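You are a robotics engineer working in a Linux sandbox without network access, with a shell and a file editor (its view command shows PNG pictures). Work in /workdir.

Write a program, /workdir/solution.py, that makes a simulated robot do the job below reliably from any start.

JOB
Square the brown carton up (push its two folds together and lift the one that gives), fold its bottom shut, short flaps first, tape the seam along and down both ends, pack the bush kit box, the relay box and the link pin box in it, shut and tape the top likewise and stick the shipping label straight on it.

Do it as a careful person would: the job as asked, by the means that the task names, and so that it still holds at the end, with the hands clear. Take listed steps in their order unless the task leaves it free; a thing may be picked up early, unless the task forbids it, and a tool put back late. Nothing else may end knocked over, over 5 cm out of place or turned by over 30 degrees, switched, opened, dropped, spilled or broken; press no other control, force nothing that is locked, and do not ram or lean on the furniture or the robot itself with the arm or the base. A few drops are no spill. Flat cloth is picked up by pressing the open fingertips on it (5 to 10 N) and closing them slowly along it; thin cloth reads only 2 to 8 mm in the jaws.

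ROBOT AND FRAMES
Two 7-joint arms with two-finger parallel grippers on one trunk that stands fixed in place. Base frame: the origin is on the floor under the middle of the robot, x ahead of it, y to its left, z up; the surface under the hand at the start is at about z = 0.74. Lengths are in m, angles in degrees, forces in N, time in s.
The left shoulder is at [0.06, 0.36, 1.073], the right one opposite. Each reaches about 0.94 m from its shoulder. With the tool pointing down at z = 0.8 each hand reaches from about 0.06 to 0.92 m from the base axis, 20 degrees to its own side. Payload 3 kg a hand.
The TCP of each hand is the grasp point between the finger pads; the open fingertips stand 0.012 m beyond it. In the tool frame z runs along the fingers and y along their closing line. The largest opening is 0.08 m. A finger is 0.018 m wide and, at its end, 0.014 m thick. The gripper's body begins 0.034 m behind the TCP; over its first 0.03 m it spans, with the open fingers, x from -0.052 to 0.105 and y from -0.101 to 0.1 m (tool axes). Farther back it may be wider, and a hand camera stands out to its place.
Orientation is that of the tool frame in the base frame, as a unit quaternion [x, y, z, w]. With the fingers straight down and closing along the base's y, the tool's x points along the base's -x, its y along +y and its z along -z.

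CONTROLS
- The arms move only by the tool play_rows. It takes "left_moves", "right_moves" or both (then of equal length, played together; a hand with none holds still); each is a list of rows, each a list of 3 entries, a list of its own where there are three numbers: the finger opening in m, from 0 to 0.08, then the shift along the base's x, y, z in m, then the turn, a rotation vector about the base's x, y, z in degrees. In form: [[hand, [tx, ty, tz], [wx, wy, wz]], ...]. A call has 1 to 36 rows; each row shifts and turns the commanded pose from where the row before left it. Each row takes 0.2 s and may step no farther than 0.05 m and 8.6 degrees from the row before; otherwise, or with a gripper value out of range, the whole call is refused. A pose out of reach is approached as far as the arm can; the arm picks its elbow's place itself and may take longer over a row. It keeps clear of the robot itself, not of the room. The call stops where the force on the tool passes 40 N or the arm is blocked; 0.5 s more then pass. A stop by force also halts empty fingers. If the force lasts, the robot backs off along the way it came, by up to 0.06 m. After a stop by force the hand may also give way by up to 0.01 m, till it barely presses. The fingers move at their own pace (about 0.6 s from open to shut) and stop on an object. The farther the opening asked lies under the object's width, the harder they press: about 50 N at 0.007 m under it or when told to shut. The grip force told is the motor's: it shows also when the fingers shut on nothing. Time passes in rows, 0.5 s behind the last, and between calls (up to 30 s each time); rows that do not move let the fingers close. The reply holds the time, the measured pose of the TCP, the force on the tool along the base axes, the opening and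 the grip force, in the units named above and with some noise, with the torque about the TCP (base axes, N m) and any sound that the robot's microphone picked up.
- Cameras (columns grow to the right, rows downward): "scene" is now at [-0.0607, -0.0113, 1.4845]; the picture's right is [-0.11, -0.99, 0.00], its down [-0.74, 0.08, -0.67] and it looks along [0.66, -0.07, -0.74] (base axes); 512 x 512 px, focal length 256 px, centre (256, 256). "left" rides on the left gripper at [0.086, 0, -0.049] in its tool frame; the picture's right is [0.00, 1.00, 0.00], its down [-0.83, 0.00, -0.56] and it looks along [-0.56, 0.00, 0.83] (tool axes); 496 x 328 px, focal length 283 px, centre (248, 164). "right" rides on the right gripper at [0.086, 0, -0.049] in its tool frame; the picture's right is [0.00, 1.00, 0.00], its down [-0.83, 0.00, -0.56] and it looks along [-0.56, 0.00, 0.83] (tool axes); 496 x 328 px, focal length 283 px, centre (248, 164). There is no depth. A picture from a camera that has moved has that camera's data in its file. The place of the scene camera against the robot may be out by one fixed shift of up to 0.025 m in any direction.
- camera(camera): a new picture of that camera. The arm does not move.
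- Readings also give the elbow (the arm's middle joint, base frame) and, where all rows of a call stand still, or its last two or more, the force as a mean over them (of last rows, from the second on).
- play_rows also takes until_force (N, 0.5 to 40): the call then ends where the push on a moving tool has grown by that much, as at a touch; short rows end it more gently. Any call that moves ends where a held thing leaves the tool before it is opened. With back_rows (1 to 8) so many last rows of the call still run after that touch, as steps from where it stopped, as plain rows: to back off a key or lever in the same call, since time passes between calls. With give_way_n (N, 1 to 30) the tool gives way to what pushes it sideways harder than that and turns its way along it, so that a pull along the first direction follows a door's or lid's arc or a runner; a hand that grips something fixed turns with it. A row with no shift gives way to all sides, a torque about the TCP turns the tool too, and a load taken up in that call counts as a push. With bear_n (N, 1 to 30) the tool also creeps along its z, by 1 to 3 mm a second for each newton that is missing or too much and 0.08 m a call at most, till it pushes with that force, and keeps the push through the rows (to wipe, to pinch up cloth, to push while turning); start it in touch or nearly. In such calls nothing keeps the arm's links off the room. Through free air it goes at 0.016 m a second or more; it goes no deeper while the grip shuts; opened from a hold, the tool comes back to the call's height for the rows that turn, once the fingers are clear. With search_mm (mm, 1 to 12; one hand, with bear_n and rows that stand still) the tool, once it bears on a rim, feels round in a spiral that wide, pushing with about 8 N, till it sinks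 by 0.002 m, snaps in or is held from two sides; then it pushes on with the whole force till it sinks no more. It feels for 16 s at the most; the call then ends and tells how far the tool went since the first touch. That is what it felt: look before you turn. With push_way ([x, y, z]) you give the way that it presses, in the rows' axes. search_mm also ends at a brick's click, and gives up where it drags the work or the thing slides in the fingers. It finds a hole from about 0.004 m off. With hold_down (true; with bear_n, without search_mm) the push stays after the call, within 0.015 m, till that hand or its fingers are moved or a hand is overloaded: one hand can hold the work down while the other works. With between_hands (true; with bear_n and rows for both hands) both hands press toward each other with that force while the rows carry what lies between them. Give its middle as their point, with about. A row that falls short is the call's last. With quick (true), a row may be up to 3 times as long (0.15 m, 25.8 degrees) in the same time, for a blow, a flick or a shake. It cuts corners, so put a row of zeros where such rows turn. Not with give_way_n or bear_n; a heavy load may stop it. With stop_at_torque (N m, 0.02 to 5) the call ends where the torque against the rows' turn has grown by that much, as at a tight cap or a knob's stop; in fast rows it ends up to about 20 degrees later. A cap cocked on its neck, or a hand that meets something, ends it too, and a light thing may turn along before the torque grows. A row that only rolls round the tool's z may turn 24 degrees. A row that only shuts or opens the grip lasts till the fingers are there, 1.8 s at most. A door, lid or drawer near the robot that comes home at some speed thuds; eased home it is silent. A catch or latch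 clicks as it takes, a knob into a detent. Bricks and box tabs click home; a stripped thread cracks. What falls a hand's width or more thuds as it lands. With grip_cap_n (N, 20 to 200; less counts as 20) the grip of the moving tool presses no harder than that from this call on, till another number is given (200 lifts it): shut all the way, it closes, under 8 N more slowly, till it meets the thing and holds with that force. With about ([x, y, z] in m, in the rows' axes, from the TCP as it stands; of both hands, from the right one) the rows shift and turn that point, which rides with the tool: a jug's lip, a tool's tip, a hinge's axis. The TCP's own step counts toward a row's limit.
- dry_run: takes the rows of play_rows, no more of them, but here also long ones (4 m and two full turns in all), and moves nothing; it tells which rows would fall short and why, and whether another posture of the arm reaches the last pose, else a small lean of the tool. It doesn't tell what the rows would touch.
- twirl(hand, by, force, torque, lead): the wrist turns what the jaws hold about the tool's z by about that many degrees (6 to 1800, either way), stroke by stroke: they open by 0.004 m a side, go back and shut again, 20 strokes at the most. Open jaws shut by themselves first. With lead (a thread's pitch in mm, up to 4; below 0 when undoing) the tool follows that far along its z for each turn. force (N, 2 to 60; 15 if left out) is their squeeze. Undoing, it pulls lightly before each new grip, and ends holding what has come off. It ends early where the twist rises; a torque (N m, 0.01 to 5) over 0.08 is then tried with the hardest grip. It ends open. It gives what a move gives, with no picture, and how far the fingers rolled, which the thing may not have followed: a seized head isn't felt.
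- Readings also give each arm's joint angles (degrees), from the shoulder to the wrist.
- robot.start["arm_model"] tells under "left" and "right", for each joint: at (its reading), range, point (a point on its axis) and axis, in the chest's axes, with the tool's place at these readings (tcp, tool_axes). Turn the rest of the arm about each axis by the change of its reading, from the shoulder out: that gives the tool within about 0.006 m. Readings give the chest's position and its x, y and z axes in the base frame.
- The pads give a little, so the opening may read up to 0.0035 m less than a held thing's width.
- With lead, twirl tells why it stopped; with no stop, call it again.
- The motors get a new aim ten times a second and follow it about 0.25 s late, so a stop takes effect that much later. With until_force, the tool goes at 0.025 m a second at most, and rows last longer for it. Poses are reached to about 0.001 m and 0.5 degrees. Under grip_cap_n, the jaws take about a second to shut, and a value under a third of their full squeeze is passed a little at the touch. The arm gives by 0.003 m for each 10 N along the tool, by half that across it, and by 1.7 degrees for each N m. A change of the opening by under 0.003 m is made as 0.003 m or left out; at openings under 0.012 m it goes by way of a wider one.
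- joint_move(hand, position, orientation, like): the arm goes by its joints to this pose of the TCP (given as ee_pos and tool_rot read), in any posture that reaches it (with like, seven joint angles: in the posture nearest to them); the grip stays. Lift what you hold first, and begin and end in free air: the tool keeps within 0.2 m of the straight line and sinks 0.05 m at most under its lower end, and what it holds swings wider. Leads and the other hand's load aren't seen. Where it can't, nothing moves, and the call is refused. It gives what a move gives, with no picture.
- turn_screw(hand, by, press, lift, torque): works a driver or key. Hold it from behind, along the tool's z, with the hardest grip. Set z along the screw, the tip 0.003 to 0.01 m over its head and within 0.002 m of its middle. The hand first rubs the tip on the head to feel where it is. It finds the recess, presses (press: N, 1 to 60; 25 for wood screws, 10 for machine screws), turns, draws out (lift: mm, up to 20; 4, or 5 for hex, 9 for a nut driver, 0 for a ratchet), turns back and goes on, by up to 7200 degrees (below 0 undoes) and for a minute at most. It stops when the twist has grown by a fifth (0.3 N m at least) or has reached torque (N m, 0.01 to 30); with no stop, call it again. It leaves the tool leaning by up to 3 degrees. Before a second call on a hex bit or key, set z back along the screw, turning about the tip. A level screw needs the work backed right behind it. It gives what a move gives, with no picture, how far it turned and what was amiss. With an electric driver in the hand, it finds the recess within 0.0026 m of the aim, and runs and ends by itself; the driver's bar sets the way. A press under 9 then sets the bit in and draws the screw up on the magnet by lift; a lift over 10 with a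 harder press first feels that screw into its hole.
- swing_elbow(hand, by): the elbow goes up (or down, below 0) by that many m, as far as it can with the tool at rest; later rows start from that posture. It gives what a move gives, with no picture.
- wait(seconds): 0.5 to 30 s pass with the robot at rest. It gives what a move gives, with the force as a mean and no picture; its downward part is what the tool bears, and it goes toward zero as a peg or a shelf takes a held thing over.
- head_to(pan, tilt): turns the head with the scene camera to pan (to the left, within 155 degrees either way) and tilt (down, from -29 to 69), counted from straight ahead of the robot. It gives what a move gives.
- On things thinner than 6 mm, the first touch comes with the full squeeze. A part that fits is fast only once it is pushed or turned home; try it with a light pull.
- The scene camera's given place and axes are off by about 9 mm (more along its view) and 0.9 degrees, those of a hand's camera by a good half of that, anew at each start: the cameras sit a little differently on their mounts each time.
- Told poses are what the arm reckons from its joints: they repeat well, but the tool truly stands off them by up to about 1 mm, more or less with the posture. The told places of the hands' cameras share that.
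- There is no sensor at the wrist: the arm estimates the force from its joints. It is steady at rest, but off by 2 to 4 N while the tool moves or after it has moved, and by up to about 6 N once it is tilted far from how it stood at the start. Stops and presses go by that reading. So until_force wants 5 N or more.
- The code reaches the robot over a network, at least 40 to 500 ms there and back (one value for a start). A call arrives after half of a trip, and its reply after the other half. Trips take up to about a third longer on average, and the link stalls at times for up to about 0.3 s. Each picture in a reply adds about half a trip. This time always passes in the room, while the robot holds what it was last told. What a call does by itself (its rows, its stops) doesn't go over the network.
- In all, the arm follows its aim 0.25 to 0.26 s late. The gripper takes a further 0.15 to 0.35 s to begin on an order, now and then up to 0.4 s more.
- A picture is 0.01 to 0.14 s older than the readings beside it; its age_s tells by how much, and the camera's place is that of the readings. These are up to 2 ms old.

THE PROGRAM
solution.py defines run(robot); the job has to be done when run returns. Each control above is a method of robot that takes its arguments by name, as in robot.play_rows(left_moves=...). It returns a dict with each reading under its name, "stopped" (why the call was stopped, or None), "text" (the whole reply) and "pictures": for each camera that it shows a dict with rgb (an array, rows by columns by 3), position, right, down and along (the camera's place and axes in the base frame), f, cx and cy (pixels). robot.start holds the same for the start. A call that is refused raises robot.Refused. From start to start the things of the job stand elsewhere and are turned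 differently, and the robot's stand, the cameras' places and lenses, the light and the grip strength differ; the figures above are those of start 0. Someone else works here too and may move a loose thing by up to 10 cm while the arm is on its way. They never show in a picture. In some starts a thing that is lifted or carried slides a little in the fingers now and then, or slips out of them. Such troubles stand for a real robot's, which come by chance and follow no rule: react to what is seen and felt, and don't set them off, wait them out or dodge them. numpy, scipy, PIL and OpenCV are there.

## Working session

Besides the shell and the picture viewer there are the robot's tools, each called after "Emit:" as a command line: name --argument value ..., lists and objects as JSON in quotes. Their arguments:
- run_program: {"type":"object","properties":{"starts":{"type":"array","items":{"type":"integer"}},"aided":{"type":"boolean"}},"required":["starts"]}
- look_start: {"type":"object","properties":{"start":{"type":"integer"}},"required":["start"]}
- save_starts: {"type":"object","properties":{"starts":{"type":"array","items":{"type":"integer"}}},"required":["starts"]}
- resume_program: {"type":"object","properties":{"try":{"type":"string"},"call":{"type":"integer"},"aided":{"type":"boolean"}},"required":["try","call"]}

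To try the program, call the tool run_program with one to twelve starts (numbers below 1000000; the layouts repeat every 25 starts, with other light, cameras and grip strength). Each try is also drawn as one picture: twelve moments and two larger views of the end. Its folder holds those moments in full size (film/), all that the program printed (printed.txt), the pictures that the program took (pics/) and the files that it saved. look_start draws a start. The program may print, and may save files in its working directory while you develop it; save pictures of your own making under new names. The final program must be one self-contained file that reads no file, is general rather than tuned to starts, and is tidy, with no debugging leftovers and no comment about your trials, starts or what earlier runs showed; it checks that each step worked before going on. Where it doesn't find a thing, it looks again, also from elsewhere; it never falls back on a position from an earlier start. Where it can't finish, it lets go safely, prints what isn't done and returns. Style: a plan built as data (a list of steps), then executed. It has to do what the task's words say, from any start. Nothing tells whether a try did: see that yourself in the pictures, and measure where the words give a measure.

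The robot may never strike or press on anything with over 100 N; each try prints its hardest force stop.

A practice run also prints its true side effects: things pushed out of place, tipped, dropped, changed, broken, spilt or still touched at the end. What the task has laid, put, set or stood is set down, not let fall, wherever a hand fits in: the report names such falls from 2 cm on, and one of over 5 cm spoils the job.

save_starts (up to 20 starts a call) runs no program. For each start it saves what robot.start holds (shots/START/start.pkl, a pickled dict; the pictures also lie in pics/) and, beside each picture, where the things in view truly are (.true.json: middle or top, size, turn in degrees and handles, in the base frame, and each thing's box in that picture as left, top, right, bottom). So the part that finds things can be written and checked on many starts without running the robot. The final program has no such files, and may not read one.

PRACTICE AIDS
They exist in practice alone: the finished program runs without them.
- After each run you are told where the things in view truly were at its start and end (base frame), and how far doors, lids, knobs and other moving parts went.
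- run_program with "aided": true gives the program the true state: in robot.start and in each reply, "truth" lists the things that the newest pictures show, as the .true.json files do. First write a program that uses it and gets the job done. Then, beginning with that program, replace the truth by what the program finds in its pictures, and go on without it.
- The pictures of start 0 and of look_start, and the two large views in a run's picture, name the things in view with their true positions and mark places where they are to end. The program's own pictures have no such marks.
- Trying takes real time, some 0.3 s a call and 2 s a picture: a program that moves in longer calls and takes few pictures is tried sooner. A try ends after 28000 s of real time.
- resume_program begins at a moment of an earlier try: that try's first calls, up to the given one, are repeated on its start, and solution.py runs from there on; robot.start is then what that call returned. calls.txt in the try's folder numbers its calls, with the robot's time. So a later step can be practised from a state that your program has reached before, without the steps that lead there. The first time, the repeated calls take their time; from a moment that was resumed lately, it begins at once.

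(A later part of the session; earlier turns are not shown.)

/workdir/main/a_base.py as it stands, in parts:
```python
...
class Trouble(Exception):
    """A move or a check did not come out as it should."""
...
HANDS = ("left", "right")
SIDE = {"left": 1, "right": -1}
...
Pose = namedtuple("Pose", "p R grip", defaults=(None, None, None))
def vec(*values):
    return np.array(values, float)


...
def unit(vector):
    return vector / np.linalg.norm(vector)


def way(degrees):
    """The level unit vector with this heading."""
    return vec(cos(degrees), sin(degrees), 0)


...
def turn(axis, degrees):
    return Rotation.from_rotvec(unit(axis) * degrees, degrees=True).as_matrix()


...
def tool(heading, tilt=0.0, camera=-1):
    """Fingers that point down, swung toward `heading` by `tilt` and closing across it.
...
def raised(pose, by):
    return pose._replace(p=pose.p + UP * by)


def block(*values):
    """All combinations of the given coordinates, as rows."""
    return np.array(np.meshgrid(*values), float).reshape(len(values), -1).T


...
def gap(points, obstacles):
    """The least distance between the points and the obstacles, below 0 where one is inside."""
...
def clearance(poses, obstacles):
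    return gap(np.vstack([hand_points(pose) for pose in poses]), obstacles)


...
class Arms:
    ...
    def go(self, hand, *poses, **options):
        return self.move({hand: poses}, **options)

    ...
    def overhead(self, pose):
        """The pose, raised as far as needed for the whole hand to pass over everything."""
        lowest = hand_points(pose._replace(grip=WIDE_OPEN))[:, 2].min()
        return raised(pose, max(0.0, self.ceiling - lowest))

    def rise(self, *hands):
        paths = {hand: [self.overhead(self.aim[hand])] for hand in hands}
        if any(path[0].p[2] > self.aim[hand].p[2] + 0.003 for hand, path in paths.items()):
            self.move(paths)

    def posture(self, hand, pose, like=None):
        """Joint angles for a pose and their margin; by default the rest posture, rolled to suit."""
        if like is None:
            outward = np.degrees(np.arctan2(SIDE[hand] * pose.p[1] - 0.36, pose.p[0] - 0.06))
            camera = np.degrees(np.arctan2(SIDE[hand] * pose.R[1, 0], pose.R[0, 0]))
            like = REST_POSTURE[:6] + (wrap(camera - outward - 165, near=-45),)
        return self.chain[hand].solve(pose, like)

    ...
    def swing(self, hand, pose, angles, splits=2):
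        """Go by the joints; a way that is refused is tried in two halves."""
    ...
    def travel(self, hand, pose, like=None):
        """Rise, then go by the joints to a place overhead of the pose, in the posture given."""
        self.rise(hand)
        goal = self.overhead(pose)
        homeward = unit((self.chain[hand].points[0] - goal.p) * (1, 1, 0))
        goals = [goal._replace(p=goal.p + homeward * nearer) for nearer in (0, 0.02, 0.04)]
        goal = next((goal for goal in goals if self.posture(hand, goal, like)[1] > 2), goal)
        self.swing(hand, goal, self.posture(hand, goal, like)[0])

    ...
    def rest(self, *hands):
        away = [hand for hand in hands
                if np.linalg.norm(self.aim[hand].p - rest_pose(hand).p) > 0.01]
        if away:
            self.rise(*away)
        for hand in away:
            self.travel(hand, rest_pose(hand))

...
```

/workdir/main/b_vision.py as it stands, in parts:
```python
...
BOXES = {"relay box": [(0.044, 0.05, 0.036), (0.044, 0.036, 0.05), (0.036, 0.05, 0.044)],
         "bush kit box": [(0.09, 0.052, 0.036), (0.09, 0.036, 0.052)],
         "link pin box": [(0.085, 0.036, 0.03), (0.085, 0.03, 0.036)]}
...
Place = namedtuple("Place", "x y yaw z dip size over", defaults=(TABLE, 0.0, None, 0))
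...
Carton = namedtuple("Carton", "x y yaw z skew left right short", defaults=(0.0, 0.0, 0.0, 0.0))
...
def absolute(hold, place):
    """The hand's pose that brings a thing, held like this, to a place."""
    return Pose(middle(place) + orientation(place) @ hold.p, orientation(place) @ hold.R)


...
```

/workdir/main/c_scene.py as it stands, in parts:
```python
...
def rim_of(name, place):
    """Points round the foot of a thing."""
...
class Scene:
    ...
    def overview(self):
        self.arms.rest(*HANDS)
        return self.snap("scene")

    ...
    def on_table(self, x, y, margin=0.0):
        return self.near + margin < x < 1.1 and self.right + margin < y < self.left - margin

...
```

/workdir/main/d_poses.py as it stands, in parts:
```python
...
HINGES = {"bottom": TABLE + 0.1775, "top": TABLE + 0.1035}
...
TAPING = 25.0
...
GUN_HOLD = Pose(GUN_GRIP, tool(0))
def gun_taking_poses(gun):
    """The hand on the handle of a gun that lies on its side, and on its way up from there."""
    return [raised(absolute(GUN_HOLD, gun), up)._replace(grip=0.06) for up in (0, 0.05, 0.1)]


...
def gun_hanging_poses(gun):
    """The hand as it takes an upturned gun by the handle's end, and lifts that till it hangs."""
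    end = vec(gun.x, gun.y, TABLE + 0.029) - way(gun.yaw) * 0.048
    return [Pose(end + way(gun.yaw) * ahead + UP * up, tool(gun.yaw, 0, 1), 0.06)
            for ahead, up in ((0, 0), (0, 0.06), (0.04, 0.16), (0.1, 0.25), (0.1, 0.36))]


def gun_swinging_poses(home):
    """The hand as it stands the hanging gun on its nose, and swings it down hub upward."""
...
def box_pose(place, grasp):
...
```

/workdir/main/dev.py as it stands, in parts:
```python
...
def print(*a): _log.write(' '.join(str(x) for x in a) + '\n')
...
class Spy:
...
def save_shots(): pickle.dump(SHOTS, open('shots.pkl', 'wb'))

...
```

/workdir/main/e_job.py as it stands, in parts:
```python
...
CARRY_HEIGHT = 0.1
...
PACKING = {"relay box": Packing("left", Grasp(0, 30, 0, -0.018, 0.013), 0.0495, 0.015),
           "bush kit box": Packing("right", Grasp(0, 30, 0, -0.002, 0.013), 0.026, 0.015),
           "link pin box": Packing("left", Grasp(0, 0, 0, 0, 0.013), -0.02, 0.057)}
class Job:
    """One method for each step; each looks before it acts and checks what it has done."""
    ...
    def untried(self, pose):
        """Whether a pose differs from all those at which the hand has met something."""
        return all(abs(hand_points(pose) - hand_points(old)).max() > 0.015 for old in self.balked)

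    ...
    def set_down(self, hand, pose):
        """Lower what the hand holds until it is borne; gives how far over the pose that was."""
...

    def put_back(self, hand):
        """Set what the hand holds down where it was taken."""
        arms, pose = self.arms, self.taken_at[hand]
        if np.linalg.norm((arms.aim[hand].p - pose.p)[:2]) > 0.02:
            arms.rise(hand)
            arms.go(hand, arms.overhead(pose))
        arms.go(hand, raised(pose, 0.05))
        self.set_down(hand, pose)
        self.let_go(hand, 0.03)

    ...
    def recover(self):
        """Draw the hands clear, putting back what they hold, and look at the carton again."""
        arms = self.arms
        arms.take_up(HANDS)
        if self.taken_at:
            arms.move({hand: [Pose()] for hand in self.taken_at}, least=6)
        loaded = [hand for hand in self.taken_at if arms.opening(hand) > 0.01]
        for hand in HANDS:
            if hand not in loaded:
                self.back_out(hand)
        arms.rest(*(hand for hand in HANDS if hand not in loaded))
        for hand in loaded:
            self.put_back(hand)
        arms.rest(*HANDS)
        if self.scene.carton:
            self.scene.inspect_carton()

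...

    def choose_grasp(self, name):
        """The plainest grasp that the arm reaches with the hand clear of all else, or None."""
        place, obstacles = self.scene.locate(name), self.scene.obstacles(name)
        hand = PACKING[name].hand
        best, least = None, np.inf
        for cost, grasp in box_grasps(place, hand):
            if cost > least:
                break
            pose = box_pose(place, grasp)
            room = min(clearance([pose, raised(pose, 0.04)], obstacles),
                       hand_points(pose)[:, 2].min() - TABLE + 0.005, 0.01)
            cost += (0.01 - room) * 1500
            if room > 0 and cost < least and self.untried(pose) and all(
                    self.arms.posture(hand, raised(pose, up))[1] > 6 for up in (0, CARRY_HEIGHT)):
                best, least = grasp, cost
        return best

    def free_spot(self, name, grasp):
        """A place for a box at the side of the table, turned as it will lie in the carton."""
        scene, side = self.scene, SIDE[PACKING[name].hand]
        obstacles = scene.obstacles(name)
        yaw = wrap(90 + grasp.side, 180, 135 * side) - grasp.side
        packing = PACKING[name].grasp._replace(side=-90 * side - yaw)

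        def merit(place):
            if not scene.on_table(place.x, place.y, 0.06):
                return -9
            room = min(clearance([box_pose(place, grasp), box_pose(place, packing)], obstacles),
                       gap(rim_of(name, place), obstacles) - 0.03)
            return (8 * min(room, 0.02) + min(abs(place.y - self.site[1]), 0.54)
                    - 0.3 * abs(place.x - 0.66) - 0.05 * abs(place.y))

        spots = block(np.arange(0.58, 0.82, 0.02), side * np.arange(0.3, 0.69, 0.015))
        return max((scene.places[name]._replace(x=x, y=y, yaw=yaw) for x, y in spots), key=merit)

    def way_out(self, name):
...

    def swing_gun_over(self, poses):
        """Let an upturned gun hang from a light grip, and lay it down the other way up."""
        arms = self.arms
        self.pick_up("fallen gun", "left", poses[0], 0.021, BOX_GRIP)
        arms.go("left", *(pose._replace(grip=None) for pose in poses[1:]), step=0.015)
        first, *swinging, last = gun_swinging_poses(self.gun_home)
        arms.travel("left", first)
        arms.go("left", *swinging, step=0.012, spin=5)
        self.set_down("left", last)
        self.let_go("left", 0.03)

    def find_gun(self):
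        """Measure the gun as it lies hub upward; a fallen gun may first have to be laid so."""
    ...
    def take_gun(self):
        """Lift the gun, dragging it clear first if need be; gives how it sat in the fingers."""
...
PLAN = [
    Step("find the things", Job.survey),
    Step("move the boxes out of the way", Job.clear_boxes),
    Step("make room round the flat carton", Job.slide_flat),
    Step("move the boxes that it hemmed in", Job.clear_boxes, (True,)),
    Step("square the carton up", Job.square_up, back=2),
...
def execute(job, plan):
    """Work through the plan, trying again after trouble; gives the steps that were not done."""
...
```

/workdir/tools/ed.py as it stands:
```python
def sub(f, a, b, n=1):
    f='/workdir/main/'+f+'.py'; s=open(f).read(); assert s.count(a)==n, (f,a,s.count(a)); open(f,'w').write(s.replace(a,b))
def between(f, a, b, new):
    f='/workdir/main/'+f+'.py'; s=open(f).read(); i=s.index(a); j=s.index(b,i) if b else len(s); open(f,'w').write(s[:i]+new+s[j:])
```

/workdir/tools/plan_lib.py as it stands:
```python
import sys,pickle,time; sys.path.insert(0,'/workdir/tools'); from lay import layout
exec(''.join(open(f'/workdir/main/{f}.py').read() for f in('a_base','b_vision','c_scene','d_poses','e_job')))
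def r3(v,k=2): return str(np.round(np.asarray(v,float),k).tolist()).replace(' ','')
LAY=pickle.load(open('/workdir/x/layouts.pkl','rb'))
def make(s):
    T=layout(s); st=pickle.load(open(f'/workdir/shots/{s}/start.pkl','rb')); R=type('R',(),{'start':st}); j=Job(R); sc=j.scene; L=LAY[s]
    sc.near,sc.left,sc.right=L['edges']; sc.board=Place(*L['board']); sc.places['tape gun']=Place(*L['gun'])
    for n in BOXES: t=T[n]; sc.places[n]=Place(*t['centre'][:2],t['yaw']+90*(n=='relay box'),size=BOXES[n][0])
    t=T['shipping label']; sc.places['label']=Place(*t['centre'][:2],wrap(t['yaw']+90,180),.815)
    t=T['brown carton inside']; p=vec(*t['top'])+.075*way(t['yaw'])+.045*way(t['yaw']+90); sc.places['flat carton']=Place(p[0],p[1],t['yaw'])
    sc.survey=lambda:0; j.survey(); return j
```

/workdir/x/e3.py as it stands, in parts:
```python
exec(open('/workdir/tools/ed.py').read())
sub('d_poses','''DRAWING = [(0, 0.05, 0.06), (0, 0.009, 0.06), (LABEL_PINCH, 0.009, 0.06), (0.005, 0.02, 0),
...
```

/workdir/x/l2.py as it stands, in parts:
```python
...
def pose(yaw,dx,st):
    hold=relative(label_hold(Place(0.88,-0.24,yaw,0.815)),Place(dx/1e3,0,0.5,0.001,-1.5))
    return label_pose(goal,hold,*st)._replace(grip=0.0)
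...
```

```bash
cd /workdir && cp -r main main_bak17 && python - <<'EOF'
exec(open('tools/ed.py').read())
sub('a_base','''    def rise(self, *hands):
        paths = {hand: [self.overhead(self.aim[hand])] for hand in hands}
        if any''','''    def rise(self, *hands):
        paths = {hand: [self.perch(hand, self.aim[hand], self.reading[hand + "_joint angles"])]
                 for hand in hands}
        if any''')
sub('a_base','''    def rise(self, *hands):
''','''    def perch(self, hand, pose, like=None):
        """The place overhead of a pose, drawn toward the shoulder if the arm falls short of it."""
        goal = self.overhead(pose)
        homeward = unit((self.chain[hand].points[0] - goal.p) * (1, 1, 0))
        goals = [goal._replace(p=goal.p + homeward * nearer) for nearer in np.arange(5) * 0.02]
        return next((goal for goal in goals if self.posture(hand, goal, like)[1] > 2), goal)

    def rise(self, *hands):
''')
between('a_base','''        goal = self.overhead(pose)
        homeward = unit((self.chain[hand].points[0] - goal.p) * (1, 1, 0))
        goals = [goal._replace(p=goal.p + homeward * nearer) for nearer in (0, 0.02, 0.04)]''','''        self.swing(hand, goal, self.posture''','''        goal = self.perch(hand, pose, like)
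''')
sub('e_job','''    def choose_grasp(self, name):
''','''    def can_carry(self, hand, pose, margin):
        """Whether the arm gets to a pose and to carrying height, so far from its joints' stops."""
        return all(self.arms.posture(hand, raised(pose, up))[1] > margin
                   for up in (0, CARRY_HEIGHT))

    def choose_grasp(self, name):
''')
sub('e_job','''            if room > 0 and cost < least and self.untried(pose) and all(
                    self.arms.posture(hand, raised(pose, up))[1] > 6 for up in (0, CARRY_HEIGHT)):
''','''            if room > 0 and cost < least and self.untried(pose) and self.can_carry(hand, pose, 6):
''')
sub('e_job','''        scene, side = self.scene, SIDE[PACKING[name].hand]
        obstacles = scene.obstacles(name)
''','''        scene, hand = self.scene, PACKING[name].hand
        side, obstacles = SIDE[hand], scene.obstacles(name)
''')
sub('e_job','''        spots = block(np.arange(0.58, 0.82, 0.02), side * np.arange(0.3, 0.69, 0.015))
        return max((scene.places[name]._replace(x=x, y=y, yaw=yaw) for x, y in spots), key=merit)
''','''        spots = [scene.places[name]._replace(x=x, y=y, yaw=yaw)
                 for x, y in block(np.arange(0.58, 0.82, 0.02), side * np.arange(0.3, 0.69, 0.015))]
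        for spot in sorted(spots, key=merit, reverse=True):
            if self.can_carry(hand, box_pose(spot, grasp), 0):
                return spot
        raise Trouble(f"there is no place to put the {name}")
''')
EOF
cat > x/spots.py <<'EOF'
import sys; exec(open('/workdir/tools/plan_lib.py').read())
for s in map(int,sys.argv[1:]):
    j=make(s); out=[]
    for n in BOXES:
        sc=j.scene; hand=PACKING[n].hand
        if abs(sc.places[n].y-j.site[1])>=0.44: continue
        g=j.choose_grasp(n)
        if not g: out.append(n[:4]+' none'); continue
        spot=j.free_spot(n,g); cc=j.can_carry; j.can_carry=lambda *a:True; old=j.free_spot(n,g); del j.can_carry
        ob=sc.obstacles(n)
        out.append('%s %s t%d m%d room %.3f%s'%(n[:4],r3(spot[:2]),g.tilt,min(j.arms.posture(hand,raised(box_pose(spot,g),u))[1] for u in(0,.1)),clearance([box_pose(spot,g)],ob),' WAS '+r3(old[:2]) if old!=spot else ''))
        sc.places[n]=spot
    print(s,' | '.join(out),flush=True)
EOF
nproc; time (seq 0 24 | xargs -P 8 -n 1 python x/spots.py | sort -n)
```

```text
2
0 rela [0.66,0.59] t0 m56 room 0.109 | bush [0.66,-0.51] t0 m59 room 0.199 | link [0.76,0.59] t-20 m41 room 0.014
1 rela [0.66,0.59] t0 m56 room 0.094 | bush [0.66,-0.51] t0 m58 room 0.142 | link [0.76,0.59] t35 m31 room 0.024
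2 rela [0.66,0.54] t0 m58 room 0.096 | bush [0.66,-0.51] t0 m59 room 0.125 | link [0.76,0.54] t0 m43 room 0.020
3 rela [0.66,0.5] t0 m59 room 0.102 | bush [0.66,-0.51] t0 m59 room 0.050 | link [0.76,0.5] t0 m35 room 0.030
4 rela [0.66,0.57] t0 m56 room 0.022 | bush [0.66,-0.51] t0 m41 room 0.129 | link none
5 rela [0.66,0.54] t0 m58 room 0.092 | bush [0.66,-0.51] t48 m53 room 0.081 | link [0.76,0.54] t0 m43 room 0.020
6 rela [0.66,0.57] t0 m56 room 0.142 | bush [0.66,-0.5] t0 m59 room 0.134 | link [0.62,0.45] t-20 m36 room 0.030
7 rela [0.66,0.56] t0 m57 room 0.122 | bush [0.66,-0.51] t0 m59 room 0.154 | link [0.76,0.56] t0 m42 room 0.020
8 rela [0.66,0.48] t0 m59 room 0.031 | link [0.8,0.48] t0 m44 room 0.005
9 rela [0.66,0.44] t0 m58 room 0.135 | link [0.76,0.44] t0 m46 room 0.020
10 rela [0.66,0.59] t0 m56 room 0.026 | bush [0.66,-0.51] t0 m59 room 0.177 | link [0.76,0.65] t0 m36 room 0.022
11 rela [0.66,0.57] t0 m56 room 0.102 | bush [0.66,-0.51] t0 m59 room 0.202 | link [0.76,0.63] t0 m44 room 0.010
12 rela [0.66,0.59] t0 m56 room 0.131 | bush [0.66,-0.54] t35 m56 room 0.033 | link [0.76,0.59] t0 m40 room 0.020
13 rela [0.66,0.57] t0 m57 room 0.029 | bush [0.66,-0.51] t0 m41 room 0.178 | link [0.76,0.65] t0 m36 room 0.032
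14 rela [0.66,0.59] t0 m56 room 0.044 | bush [0.66,-0.51] t0 m59 room 0.132 | link [0.76,0.65] t0 m34 room 0.034
15 rela [0.66,0.57] t0 m56 room 0.068 | bush [0.66,-0.51] t0 m59 room 0.167 | link [0.76,0.59] t0 m39 room 0.020
16 rela [0.66,0.57] t0 m56 room 0.092 | bush [0.66,-0.51] t0 m59 room 0.164 | link [0.78,0.59] t0 m36 room 0.020
17 rela [0.66,0.56] t0 m57 room 0.071 | bush [0.66,-0.54] t0 m58 room 0.166 | link [0.76,0.57] t20 m38 room 0.021
18 rela [0.66,0.63] t0 m53 room 0.074 | bush [0.66,-0.45] t20 m51 room 0.026 | link [0.76,0.63] t0 m37 room 0.020
19 rela [0.66,0.57] t0 m56 room 0.040 | bush [0.66,-0.51] t0 m58 room 0.135 | link [0.76,0.65] t0 m36 room 0.032
20 rela [0.66,0.62] t35 m29 room 0.029 | bush [0.66,-0.51] t0 m59 room 0.166 | link [0.76,0.68] t0 m33 room 0.022
21 rela [0.66,0.48] t0 m59 room 0.100 | bush [0.66,-0.54] t0 m42 room 0.067 | link [0.8,0.47] t0 m44 room 0.014
22 rela [0.66,0.57] t0 m56 room 0.091 | link [0.76,0.57] t-20 m41 room 0.008
23 rela [0.66,0.59] t0 m56 room 0.020 | bush [0.66,-0.53] t0 m57 room 0.127 | link [0.76,0.62] t0 m36 room 0.022
24 rela [0.66,0.59] t0 m56 room 0.021 | bush [0.66,-0.51] t0 m59 room 0.181 | link [0.76,0.66] t0 m37 room 0.029
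real	1m58.288s
user	3m50.495s
sys	0m1.657s
```

```bash
cd /workdir && python - <<'EOF'
exec(open('tools/ed.py').read())
sub('e_job','''    def swing_gun_over(self, poses):
        """Let an upturned gun hang from a light grip, and lay it down the other way up."""
        arms = self.arms
''','''    def room_for_gun(self):
        """The place within easy reach that has the most room for swinging the gun down."""
        obstacles = self.scene.obstacles("fallen gun")

        def room(place):
            poses = gun_swinging_poses(place)[-2:] + gun_taking_poses(place)
            return min(clearance(poses, obstacles), gap(rim_of("tape gun", place), obstacles))

        return max((Place(0.72, y, yaw) for y, yaw in block(np.arange(0.2, 0.6, 0.03), (0, 20, 40))
                    if self.scene.on_table(0.72, y, 0.1)), key=room)

    def swing_gun_over(self, poses):
        """Let an upturned gun hang from a light grip, and lay it down the other way up."""
        arms = self.arms
        first, *swinging, last = gun_swinging_poses(self.room_for_gun())
''')
sub('e_job','''        first, *swinging, last = gun_swinging_poses(self.gun_home)
''','')
sub('e_job','''    def put_back(self, hand):
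        """Set what the hand holds down where it was taken."""
''','''    def put_back(self, hand, **options):
        """Set what the hand holds down where it was taken."""
''')
sub('e_job','''        arms.go(hand, raised(pose, 0.05))
        self.set_down(hand, pose)
''','''        if not arms.go(hand, raised(pose, 0.05), **options):
            self.set_down(hand, pose)
''')
sub('e_job','''            self.put_back(hand)
        arms.rest(*HANDS)
''','''            self.put_back(hand, until_force=12)
        arms.rest(*HANDS)
''')
EOF
cat > x/gunspots.py <<'EOF'
import sys; exec(open('/workdir/tools/plan_lib.py').read())
for s in map(int,sys.argv[1:]):
    j=make(s); out=[]; sc=j.scene
    for n in BOXES:
        if abs(sc.places[n].y-j.site[1])>=0.44: continue
        g=j.choose_grasp(n)
        sc.places[n]=j.free_spot(n,g) if g else sc.places[n]._replace(x=.76,y=.6,yaw=90)
    del sc.places['flat carton'], sc.places['tape gun']
    for face in ('bottom','top'):
        sc.carton=Carton(*j.site[:2],TAPING,HINGES[face],0,42,42,85)
        if face=='top':
            for n in BOXES: del sc.places[n]
        p=j.room_for_gun(); ob=sc.obstacles(); P=gun_swinging_poses(p)
        out.append('%s room %.3f %.3f all %.3f m%s'%(r3(p[:3]),clearance(P[-2:]+gun_taking_poses(p),ob),gap(rim_of('tape gun',p),ob),clearance(P,ob),r3([j.arms.posture('left',q)[1] for q in P[:3]+P[-1:]],0)))
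    print(s,r3(j.site[:2]),' | '.join(out),flush=True)
EOF
time (printf '%s\n' 0 4 6 8 9 13 18 21 | xargs -P 2 -n 1 python x/gunspots.py | sort -n)
```

```text
Traceback (most recent call last):
  File "/workdir/x/gunspots.py", line 13, in <module>
    p=j.room_for_gun(); ob=sc.obstacles(); P=gun_swinging_poses(p)
  File "<string>", line 1811, in room_for_gun
  File "<string>", line 1809, in room
  File "<string>", line 141, in clearance
  File "<string>", line 113, in hand_points
TypeError: unsupported operand type(s) for /: 'NoneType' and 'int'
Traceback (most recent call last):
  File "/workdir/x/gunspots.py", line 13, in <module>
    p=j.room_for_gun(); ob=sc.obstacles(); P=gun_swinging_poses(p)
  File "<string>", line 1811, in room_for_gun
  File "<string>", line 1809, in room
  File "<string>", line 141, in clearance
  File "<string>", line 113, in hand_points
TypeError: unsupported operand type(s) for /: 'NoneType' and 'int'
Traceback (most recent call last):
  File "/workdir/x/gunspots.py", line 13, in <module>
    p=j.room_for_gun(); ob=sc.obstacles(); P=gun_swinging_poses(p)
  File "<string>", line 1811, in room_for_gun
  File "<string>", line 1809, in room
  File "<string>", line 141, in clearance
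  File "<string>", line 113, in hand_points
TypeError: unsupported operand type(s) for /: 'NoneType' and 'int'
Traceback (most recent call last):
  File "/workdir/x/gunspots.py", line 13, in <module>
    p=j.room_for_gun(); ob=sc.obstacles(); P=gun_swinging_poses(p)
  File "<string>", line 1811, in room_for_gun
  File "<string>", line 1809, in room
  File "<string>", line 141, in clearance
  File "<string>", line 113, in hand_points
TypeError: unsupported operand type(s) for /: 'NoneType' and 'int'
Traceback (most recent call last):
  File "/workdir/x/gunspots.py", line 13, in <module>
    p=j.room_for_gun(); ob=sc.obstacles(); P=gun_swinging_poses(p)
  File "<string>", line 1811, in room_for_gun
  File "<string>", line 1809, in room
  File "<string>", line 141, in clearance
  File "<string>", line 113, in hand_points
TypeError: unsupported operand type(s) for /: 'NoneType' and 'int'
Traceback (most recent call last):
  File "/workdir/x/gunspots.py", line 13, in <module>
    p=j.room_for_gun(); ob=sc.obstacles(); P=gun_swinging_poses(p)
  File "<string>", line 1811, in room_for_gun
  File "<string>", line 1809, in room
  File "<string>", line 141, in clearance
  File "<string>", line 113, in hand_points
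TypeError: unsupported operand type(s) for /: 'NoneType' and 'int'
Traceback (most recent call last):
  File "/workdir/x/gunspots.py", line 13, in <module>
    p=j.room_for_gun(); ob=sc.obstacles(); P=gun_swinging_poses(p)
  File "<string>", line 1811, in room_for_gun
  File "<string>", line 1809, in room
  File "<string>", line 141, in clearance
  File "<string>", line 113, in hand_points
TypeError: unsupported operand type(s) for /: 'NoneType' and 'int'
Traceback (most recent call last):
  File "/workdir/x/gunspots.py", line 13, in <module>
    p=j.room_for_gun(); ob=sc.obstacles(); P=gun_swinging_poses(p)
  File "<string>", line 1811, in room_for_gun
  File "<string>", line 1809, in room
  File "<string>", line 141, in clearance
  File "<string>", line 113, in hand_points
TypeError: unsupported operand type(s) for /: 'NoneType' and 'int'

real	0m29.547s
user	0m49.749s
sys	0m0.493s
```

```bash
cd /workdir && python - <<'EOF'
exec(open('tools/ed.py').read())
sub('e_job','''            poses = gun_swinging_poses(place)[-2:] + gun_taking_poses(place)
''','''            poses = [pose._replace(grip=0.06) for pose in gun_swinging_poses(place)]
''')
EOF
sed -i 's/P=gun_swinging_poses(p)$/P=[q._replace(grip=.06) for q in gun_swinging_poses(p)]/' x/gunspots.py
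time (printf '%s\n' 0 4 6 8 9 13 18 21 | xargs -P 2 -n 1 python x/gunspots.py 2>&1 | sort -n | tail -12)
```

```text
0 [0.68,0.04] [0.72,0.38,0.0] room 0.100 0.097 all 0.106 m[42.0,39.0,28.0,41.0] | [0.72,0.53,0.0] room 0.213 0.222 all 0.213 m[-1.0,45.0,34.0,46.0]
4 [0.66,0.03] [0.72,0.35,0.0] room 0.090 0.115 all 0.096 m[41.0,40.0,28.0,41.0] | [0.72,0.56,20.0] room 0.266 0.230 all 0.215 m[-1.0,42.0,31.0,48.0]
6 [0.63,0.05] [0.72,0.35,20.0] room 0.038 0.043 all 0.044 m[42.0,49.0,42.0,45.0] | [0.72,0.5,0.0] room 0.211 0.259 all 0.228 m[30.0,43.0,32.0,44.0]
8 [0.63,-0.02] [0.72,0.29,0.0] room 0.071 0.085 all 0.087 m[36.0,41.0,30.0,43.0] | [0.72,0.41,0.0] room 0.191 0.229 all 0.209 m[41.0,40.0,28.0,41.0]
9 [0.64,0.02] [0.72,0.29,0.0] room 0.037 0.040 all 0.057 m[37.0,41.0,30.0,43.0] | [0.72,0.38,0.0] room 0.122 0.193 all 0.151 m[42.0,39.0,28.0,41.0]
13 [0.66,0.03] [0.72,0.38,20.0] room 0.100 0.107 all 0.101 m[41.0,47.0,40.0,44.0] | [0.72,0.53,0.0] room 0.264 0.299 all 0.274 m[-1.0,45.0,34.0,46.0]
18 [0.64,0.1] [0.72,0.41,0.0] room 0.074 0.115 all 0.087 m[41.0,40.0,28.0,41.0] | [0.72,0.56,0.0] room 0.221 0.257 all 0.233 m[-1.0,47.0,37.0,48.0]
21 [0.66,-0.0] [0.72,0.29,0.0] room 0.063 0.070 all 0.073 m[37.0,41.0,30.0,43.0] | [0.72,0.41,0.0] room 0.175 0.235 all 0.204 m[41.0,40.0,28.0,41.0]
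real	0m30.455s
user	0m51.996s
sys	0m0.525s
```

```bash
cd /workdir && python - <<'EOF'
exec(open('tools/ed.py').read())
sub('e_job','''        return max((Place(0.72, y, yaw) for y, yaw in block(np.arange(0.2, 0.6, 0.03), (0, 20, 40))
                    if self.scene.on_table(0.72, y, 0.1)), key=room)
''','''        return max((Place(0.72, y, yaw) for y, yaw in block(np.linspace(0.26, 0.47, 8), (0, 20))),
                   key=room)
''')
EOF
tools/B tries=8; cat tools/S; cat tools/L
```

```text
#!/usr/bin/env python
"""S RUN: the notable lines of each start's log"""
import sys,glob,re
for d in sorted(glob.glob(f'/workdir/runs/{sys.argv[1]}*')):
    L=open(d+'/log.txt').read().split('\n'); print('==',d.split('/')[-1],*[l.strip() for l in L if 'site' in l][:1]); step=''; tape=[]; down=[]; q=[]; n=0
    for l in L:
        if l.startswith('['): step=l.split(']')[0]+']'; continue
        t=l.strip()
        if t.startswith('tape'): tape.append(t[6:9]); continue
        if t.startswith('down'): down.append(t.split()[1]); continue
        if t.startswith('fit carton'): q.append(re.search(r' q(\S+)',t)[1]); continue
        if t.startswith('fit') and 'err' in t:
            e=list(map(float,t.split('err')[1].split()))
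            if max(abs(e[0]),abs(e[1]))<4.5 or step=='[0]': continue
        elif t.startswith('held'):
            v=eval(re.findall(r'\[.*?\]',t)[0]); a=eval(re.findall(r'\[.*?\]',t)[1])
            if max(map(abs,a))<3 and max(map(abs,v))<8: continue
        elif t.startswith('press'):
            if len(t.split(' r [')[0].split())<9: continue
        elif t.endswith('heard snap') or t.endswith('heard rip, snap') or t.startswith(('site','Could','fit')) or not t: continue
        elif t.startswith('label'):
            last=t; continue
        n+=1
        if n<int(sys.argv[2] if len(sys.argv)>2 else 14) or t.startswith(('end','DONE','GAVE')): print(' ',step,t.replace('stopped in ','').replace('the commanded pose is now the measured one','')[:150])
    print('  tape',*tape,'| down',*down,'|',[l.strip() for l in L if l.startswith('   label')][-1:],'| fits',len(q))
#!/bin/bash
d=$(ls -d /workdir/runs/*/ | tail -1); echo $d; cut -c1-${W:-230} $d/log.txt | tail -${1:-60}
```

Emit:
run_program --starts '[51,54]' --aided true

```text
start 51: the program ran to its end; ended at 1261 s after 541 calls; force stops 1, the hardest at 40 N; side effects: none; picture: runs/112_start51/film.png
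truly, at the start (base frame, m): bush kit box middle [0.68, -0.255, 0.758], turned -146.0 degrees; brown carton inside top [0.662, 0.106, 0.818], turned -92.0 degrees; relay box middle [0.68, 0.294, 0.758], turned -75.0 degrees; link pin box middle [0.918, 0.277, 0.755], turned 4.0 degrees; shipping label middle [0.803, -0.258, 0.815], turned -80.0 degrees; brown carton right bottom flap middle [0.614, -0.077, 0.744], turned to -0.0 degrees (shut 90.0, open 0.0); brown carton back bottom flap middle [0.612, -0.042, 0.751], turned to 0.0 degrees (shut 90.0, open 0.0); brown carton back wall middle [0.7, -0.046, 0.751], turned to 178.0 degrees (shut 90.0, open 0.0); label feeder middle [0.829, -0.254, 0.777], turned -80.0 degrees; brown carton back top flap middle [0.789, -0.049, 0.751], turned to 0.0 degrees (shut 90.0, open 0.0); brown carton left bottom flap middle [0.623, 0.143, 0.748], turned to 0.0 degrees (shut 90.0, open 0.0); brown carton front bottom flap middle [0.618, 0.108, 0.742], turned to 0.0 degrees (shut 90.0, open 0.0); brown carton left wall middle [0.708, 0.139, 0.748], turned to 2.0 degrees (shut 90.0, open 0.0); brown carton front top flap middle [0.795, 0.101, 0.742], turned to 0.0 degrees (shut 90.0, open 0.0); brown carton left top flap middle [0.793, 0.136, 0.748], turned to 0.0 degrees (shut 90.0, open 0.0)
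truly, at the end (base frame, m): brown carton middle [0.711, -0.029, 0.792], turned -155.0 degrees; shipping label middle [0.66, 0.07, 0.845], turned -65.0 degrees
truly, parts that move: brown carton right bottom flap turns from 90 (shut) to 0 (open) degrees: -0 at the start, -0 to 92.6 on the way, 89.7 at the end; brown carton back bottom flap turns from 90 (shut) to 0 (open) degrees: 0 at the start, -1.5 to 90.3 on the way, 90 at the end; brown carton back wall turns from 90 (shut) to 0 (open) degrees: 178 at the start, 45 to 178 on the way, 89.1 at the end; brown carton back top flap turns from 90 (shut) to 0 (open) degrees: 0 at the start, -45.6 to 90.3 on the way, 90.2 at the end; brown carton left bottom flap turns from 90 (shut) to 0 (open) degrees: 0 at the start, 0 to 95.3 on the way, 89.7 at the end; brown carton front bottom flap turns from 90 (shut) to 0 (open) degrees: 0 at the start, -1.3 to 90.3 on the way, 90 at the end; brown carton left wall turns from 90 (shut) to 0 (open) degrees: 2 at the start, 2 to 135 on the way, 90.9 at the end; brown carton front top flap turns from 90 (shut) to 0 (open) degrees: 0 at the start, -45.4 to 90.3 on the way, 90.2 at the end

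start 54: the program ran to its end; ended at 1301 s after 600 calls; force stops 0; side effects: none; picture: runs/112_start54/film.png
truly, at the start (base frame, m): brown carton middle [0.74, 0.127, 0.742], turned -90.0 degrees; bush kit box middle [0.668, -0.238, 0.758], turned -120.0 degrees; brown carton inside top [0.695, 0.127, 0.818], turned -90.0 degrees; relay box middle [0.574, 0.24, 0.758], turned 89.0 degrees; link pin box middle [0.898, 0.127, 0.755], turned 98.0 degrees; shipping label middle [0.8, -0.292, 0.815], turned -70.0 degrees; brown carton left bottom flap middle [0.655, 0.162, 0.748], turned to 0.0 degrees (shut 90.0, open 0.0); brown carton front bottom flap middle [0.651, 0.127, 0.742], turned to 0.0 degrees (shut 90.0, open 0.0); brown carton left wall middle [0.739, 0.163, 0.748], turned to 2.0 degrees (shut 90.0, open 0.0); red tape gun middle [0.783, 0.401, 0.769], turned -6.0 degrees; brown carton left top flap middle [0.824, 0.163, 0.748], turned to 0.0 degrees (shut 90.0, open 0.0); brown carton front top flap middle [0.829, 0.128, 0.742], turned to 0.0 degrees (shut 90.0, open 0.0)
truly, at the end (base frame, m): brown carton middle [0.691, -0.036, 0.792], turned -155.0 degrees; shipping label middle [0.64, 0.063, 0.845], turned -65.0 degrees
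truly, parts that move: brown carton left bottom flap turns from 90 (shut) to 0 (open) degrees: 0 at the start, 0 to 94.9 on the way, 89.7 at the end; brown carton front bottom flap turns from 90 (shut) to 0 (open) degrees: 0 at the start, 0 to 90.3 on the way, 90 at the end; brown carton left wall turns from 90 (shut) to 0 (open) degrees: 2 at the start, 2 to 135 on the way, 91.1 at the end; brown carton left top flap turns from 90 (shut) to 0 (open) degrees: 0 at the start, 0 to 95 on the way, 89.9 at the end; brown carton front top flap turns from 90 (shut) to 0 (open) degrees: 0 at the start, -45.6 to 90.3 on the way, 90.2 at the end; brown carton back wall turns from 90 (shut) to 0 (open) degrees: 178 at the start, 45 to 178 on the way, 88.9 at the end; brown carton back top flap turns from 90 (shut) to 0 (open) degrees: 0 at the start, -45.4 to 90.3 on the way, 90.2 at the end; brown carton back bottom flap turns from 90 (shut) to 0 (open) degrees: 0 at the start, -0.3 to 90.3 on the way, 90 at the end
```

```bash
cd /workdir && tools/S 112 40
```

```text
== 112_start51 site [0.68,0.04] table [0.58,0.705,-0.605] [0.988,0.098,-1.698]
  [1] #81 heard thud
  [1] #81 STOP row 13 (left hand): the held thing left the tool; the commanded pose is now the [3,-2,-1] [0,0,0]
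  [1] TROUBLE #81 row 13 (left hand): the held thing left the tool;  @ clear_boxes:1632,set_aside:1618
  [4] #119 STOP row 9 (left hand): the force on the tool passed its limit at 40 N (the readings [0,1,3] [0,-2,0]
  [14] held relay box [-3.7,0.3,-13.2] [0.0,4.7] q0.74
  [16] held link pin box [-1.5,-0.3,-6.0] [0.0,-6.2] q0.78
  [27] DONE
  [27] end #541 t1261 real 1191
  tape .08 .15 .20 .16 .08 .16 .19 .16 | down 0 0 0 0 10 -4 33 16 | ['label #539 [-4,-3,0] -1 0 [0.845, 0.845]'] | fits 14
== 112_start54 site [0.66,0.03] table [0.53,0.695,-0.6] [0.984,0.115,1.517]
  [1] #49 STOP row 26 (left hand): the held thing left the tool; the commanded pose is now the [0,0,0] [-2,0,0]
  [1] TROUBLE #49 row 26 (left hand): the held thing left the tool;  @ clear_boxes:1632,set_aside:1618
  [14] held relay box [-4.9,1.2,-1.8] [0.0,6.4] q0.92
  [15] #326 STOP row 4 (right hand): the held thing left the tool; the commanded pose is now the [1,-1,1] [0,0,0]
  [15] TROUBLE #326 row 4 (right hand): the held thing left the tool;  @ pack:2022,go:282
  [15] TROUBLE #354 the bush kit box is not in the fingers @ pack:2019,pick_up:1418
  [27] DONE
  [27] end #600 t1301 real 1204
  tape .10 .15 .20 .15 .10 .15 .18 .15 | down 0 6 0 1 -1 4 33 0 | ['label #598 [-4,0,0] -0 0 [0.845, 0.845]'] | fits 16
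```

View /workdir/runs/112_start54/film.png

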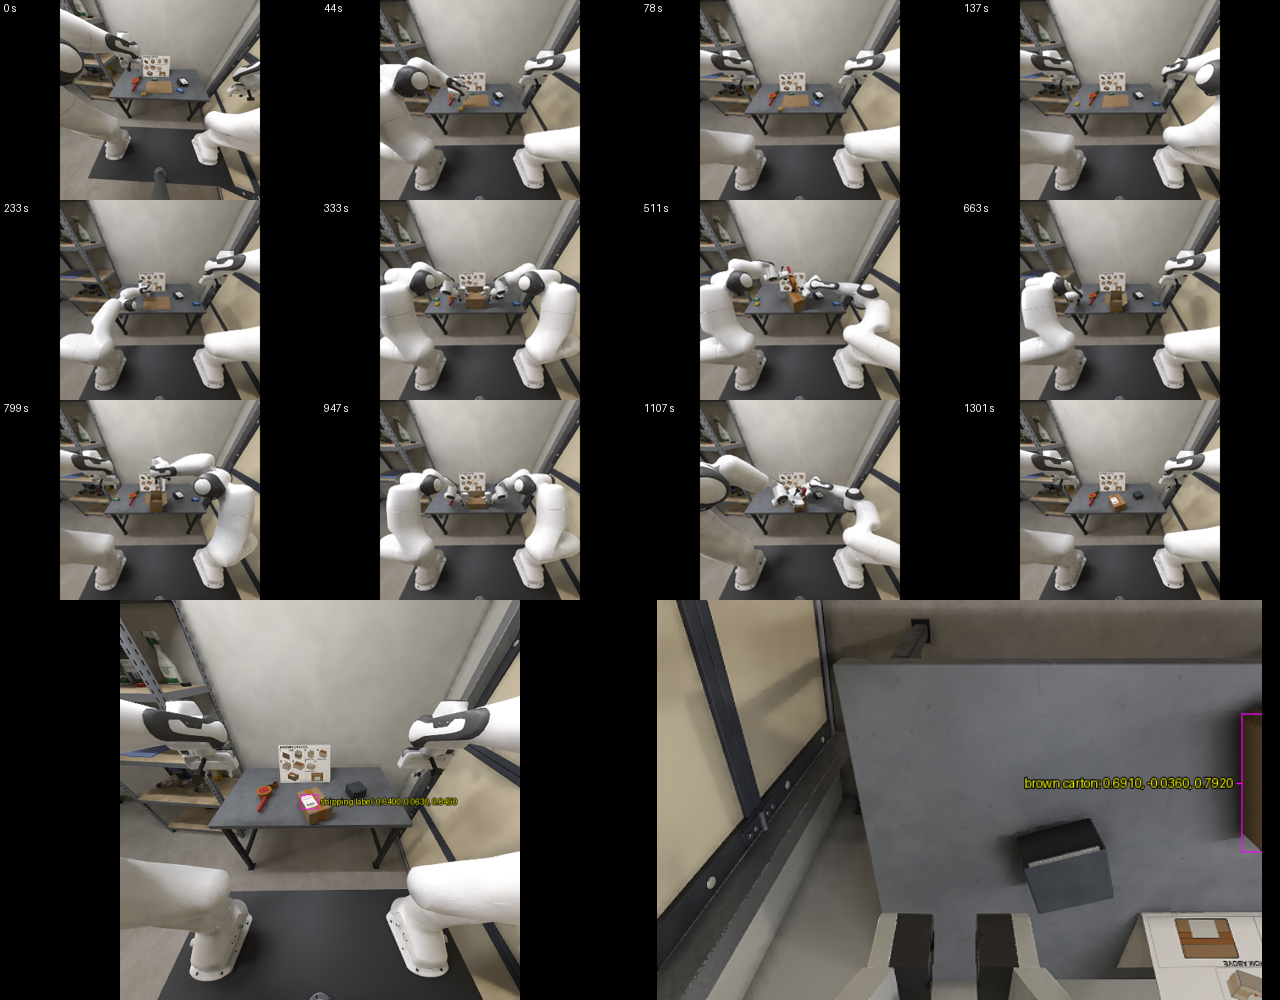

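```bash
cd /workdir && cat > x/e_gun4.py <<'EOF'
ATTEMPTS = 2
def run(robot):
    SPY[0] = robot = Spy(robot, 0); job = Job(robot); arms, scene = job.arms, job.scene
    def truth(tag):
        robot.truth.pop('red tape gun', None); scene.overview(); t = robot.truth.pop('red tape gun', None); print(tag, '#%d' % robot.n, t and (t['centre'], t['yaw'], t['tilt'], t['handles'][0][2]))
    _ih = scene.inspect_fallen_gun
    def ih():
        h = _ih(); print('   fallen', r3(h[:5]), h.over); return h
    scene.inspect_fallen_gun = ih
    _rg = job.room_for_gun
    def rg():
        h = _rg(); print('   room', r3(h[:3])); return h
    job.room_for_gun = rg
    try:
        execute(job, PLAN[:5])
        gun = job.find_gun()
        p = absolute(Pose(vec(-0.0866, -0.0165, 0.028), tool(0)), gun).p
        scene.places['fallen gun'] = h = Place(p[0], p[1], gun.yaw, p[2]); del scene.places['tape gun']
        job.swing_gun_over(gun_hanging_poses(h)); truth('flipped')
        left = execute(job, [PLAN[10]]); truth('after')
        for roll, z in ((80, 0.87), (-70, 0.87)):
            job.take_gun(); home = job.gun_home
            pose = absolute(GUN_HOLD, home._replace(y=0.33)); R = turn(way(home.yaw), roll) @ pose.R
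            arms.go('left', Pose(vec(*pose.p[:2], 1.0), R), Pose(vec(*pose.p[:2], z), R))
            arms.go('left', Pose(grip=0.08), Pose(arms.aim['left'].p - R[:, 2] * 0.06), step=0.05); job.taken_at.clear(); arms.rest('left')
            truth('dropped %d' % roll)
            left = execute(job, [PLAN[10]]); truth('after')
            if left: break
    except Exception: print(traceback.format_exc()[-700:])
    save_shots()
EOF
tools/B extra=x/e_gun4.py
```

```text
(no output)
```

Emit:
run_program --starts '[4,1]' --aided true

```text
start 4: the program ran to its end; ended at 495 s after 210 calls; force stops 0; side effects: parcel gun is still touched; parcel left bottom is still touched; picture: runs/113_start4/film.png
truly, at the start (base frame, m): brown carton middle [0.74, 0.127, 0.742], turned -90.0 degrees; bush kit box middle [0.668, -0.238, 0.758], turned -120.0 degrees; brown carton inside top [0.695, 0.127, 0.818], turned -90.0 degrees; relay box middle [0.574, 0.24, 0.758], turned 89.0 degrees; link pin box middle [0.898, 0.127, 0.755], turned 98.0 degrees; shipping label middle [0.8, -0.292, 0.815], turned -70.0 degrees; brown carton right bottom flap middle [0.656, -0.058, 0.744], turned to -0.0 degrees (shut 90.0, open 0.0); label feeder middle [0.824, -0.284, 0.777], turned -70.0 degrees; brown carton back bottom flap middle [0.652, -0.023, 0.751], turned to 0.0 degrees (shut 90.0, open 0.0); brown carton right wall middle [0.741, -0.058, 0.744], turned to 2.0 degrees (shut 90.0, open 0.0); brown carton back wall middle [0.741, -0.022, 0.751], turned to 178.0 degrees (shut 90.0, open 0.0); brown carton left bottom flap middle [0.655, 0.162, 0.748], turned to 0.0 degrees (shut 90.0, open 0.0); brown carton right top flap middle [0.826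, -0.057, 0.744], turned to -0.0 degrees (shut 90.0, open 0.0); brown carton front bottom flap middle [0.651, 0.127, 0.742], turned to 0.0 degrees (shut 90.0, open 0.0); brown carton back top flap middle [0.829, -0.022, 0.751], turned to 0.0 degrees (shut 90.0, open 0.0); brown carton left wall middle [0.739, 0.163, 0.748], turned to 2.0 degrees (shut 90.0, open 0.0)
truly, at the end (base frame, m): brown carton middle [0.605, 0.067, 0.866], turned -130.0 degrees; bush kit box middle [0.662, -0.509, 0.758], turned -90.0 degrees; relay box middle [0.66, 0.569, 0.758], turned 0.0 degrees; shipping label middle [0.8, -0.292, 0.815], turned -70.0 degrees; red tape gun middle [0.785, 0.317, 1.019], turned -6.0 degrees; brown carton left bottom flap middle [0.742, 0.114, 0.951], turned to -0.4 degrees (shut 90.0, open 0.0); brown carton left wall middle [0.742, 0.114, 0.866], turned to 99.4 degrees (shut 90.0, open 0.0); brown carton front bottom flap middle [0.605, 0.067, 0.955], turned to 0.0 degrees (shut 90.0, open 0.0); brown carton back bottom flap middle [0.737, -0.011, 0.955], turned to 0.0 degrees (shut 90.0, open 0.0); brown carton back wall middle [0.737, -0.011, 0.866], turned to 80.6 degrees (shut 90.0, open 0.0); brown carton front top flap middle [0.603, 0.068, 0.778], turned to -2.4 degrees (shut 90.0, open 0.0); brown carton back top flap middle [0.736, -0.01, 0.778], turned to 2.8 degrees (shut 90.0, open 0.0); brown carton right bottom flap middle [0.6, -0.059, 0.951], turned to 0.0 degrees (shut 90.0, open 0.0); brown carton right wall middle [0.6, -0.059, 0.866], turned to 99.4 degrees (shut 90.0, open 0.0); carton leaflet middle [1.079, 0.112, 0.873], turned -89.0 degrees
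truly, parts that move: brown carton right bottom flap turns from 90 (shut) to 0 (open) degrees: -0 at the start, -0 to -0 on the way, 0 at the end; brown carton back bottom flap turns from 90 (shut) to 0 (open) degrees: 0 at the start, 0 to 0 on the way, 0 at the end; brown carton right wall turns from 90 (shut) to 0 (open) degrees: 2 at the start, 2 to 135 on the way, 99.4 at the end; brown carton back wall turns from 90 (shut) to 0 (open) degrees: 178 at the start, 45 to 178 on the way, 80.6 at the end; brown carton left bottom flap turns from 90 (shut) to 0 (open) degrees: 0 at the start, -0.4 to 0 on the way, -0.4 at the end; brown carton right top flap turns from 90 (shut) to 0 (open) degrees: -0 at the start, -0 to -0 on the way, -0 at the end; brown carton front bottom flap turns from 90 (shut) to 0 (open) degrees: 0 at the start, 0 to 0 on the way, 0 at the end; brown carton back top flap turns from 90 (shut) to 0 (open) degrees: 0 at the start, 0 to 2.8 on the way, 2.8 at the end

start 1: the program ran to its end; ended at 498 s after 276 calls; force stops 1, the hardest at 40 N; side effects: parcel gun on the floor; picture: runs/113_start1/film.png
truly, at the start (base frame, m): brown carton middle [0.707, 0.104, 0.742], turned -92.0 degrees; bush kit box middle [0.68, -0.255, 0.758], turned -146.0 degrees; brown carton inside top [0.662, 0.106, 0.818], turned -92.0 degrees; relay box middle [0.68, 0.294, 0.758], turned -75.0 degrees; link pin box middle [0.918, 0.277, 0.755], turned 4.0 degrees; shipping label middle [0.803, -0.258, 0.815], turned -80.0 degrees; brown carton right bottom flap middle [0.614, -0.077, 0.744], turned to -0.0 degrees (shut 90.0, open 0.0); brown carton back bottom flap middle [0.612, -0.042, 0.751], turned to 0.0 degrees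 (shut 90.0, open 0.0); brown carton right wall middle [0.699, -0.081, 0.744], turned to 2.0 degrees (shut 90.0, open 0.0); brown carton left bottom flap middle [0.623, 0.143, 0.748], turned to 0.0 degrees (shut 90.0, open 0.0); brown carton back wall middle [0.7, -0.046, 0.751], turned to 178.0 degrees (shut 90.0, open 0.0); brown carton front bottom flap middle [0.618, 0.108, 0.742], turned to 0.0 degrees (shut 90.0, open 0.0); label feeder middle [0.829, -0.254, 0.777], turned -80.0 degrees; brown carton left wall middle [0.708, 0.139, 0.748], turned to 2.0 degrees (shut 90.0, open 0.0); brown carton right top flap middle [0.784, -0.084, 0.744], turned to -0.0 degrees (shut 90.0, open 0.0); brown carton back top flap middle [0.789, -0.049, 0.751], turned to 0.0 degrees (shut 90.0, open 0.0)
truly, at the end (base frame, m): brown carton middle [0.621, 0.099, 0.866], turned -129.0 degrees; bush kit box middle [0.66, -0.51, 0.758], turned -90.0 degrees; relay box middle [0.66, 0.584, 0.758], turned -180.0 degrees; link pin box middle [0.76, 0.602, 0.755], turned 115.0 degrees; shipping label middle [0.803, -0.258, 0.815], turned -80.0 degrees; brown carton front bottom flap middle [0.621, 0.099, 0.955], turned to 0.0 degrees (shut 90.0, open 0.0); brown carton left bottom flap middle [0.758, 0.147, 0.951], turned to 0.0 degrees (shut 90.0, open 0.0)
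truly, parts that move: brown carton right bottom flap turns from 90 (shut) to 0 (open) degrees: -0 at the start, -0 to -0 on the way, -0 at the end; brown carton back bottom flap turns from 90 (shut) to 0 (open) degrees: 0 at the start, 0 to 0 on the way, 0 at the end; brown carton right wall turns from 90 (shut) to 0 (open) degrees: 2 at the start, 2 to 135 on the way, 98.9 at the end; brown carton left bottom flap turns from 90 (shut) to 0 (open) degrees: 0 at the start, 0 to 0 on the way, 0 at the end; brown carton back wall turns from 90 (shut) to 0 (open) degrees: 178 at the start, 45 to 178 on the way, 81.1 at the end; brown carton front bottom flap turns from 90 (shut) to 0 (open) degrees: 0 at the start, 0 to 0 on the way, 0 at the end; brown carton left wall turns from 90 (shut) to 0 (open) degrees: 2 at the start, 2 to 135 on the way, 98.9 at the end; brown carton right top flap turns from 90 (shut) to 0 (open) degrees: -0 at the start, -0 to -0 on the way, -0 at the end
```

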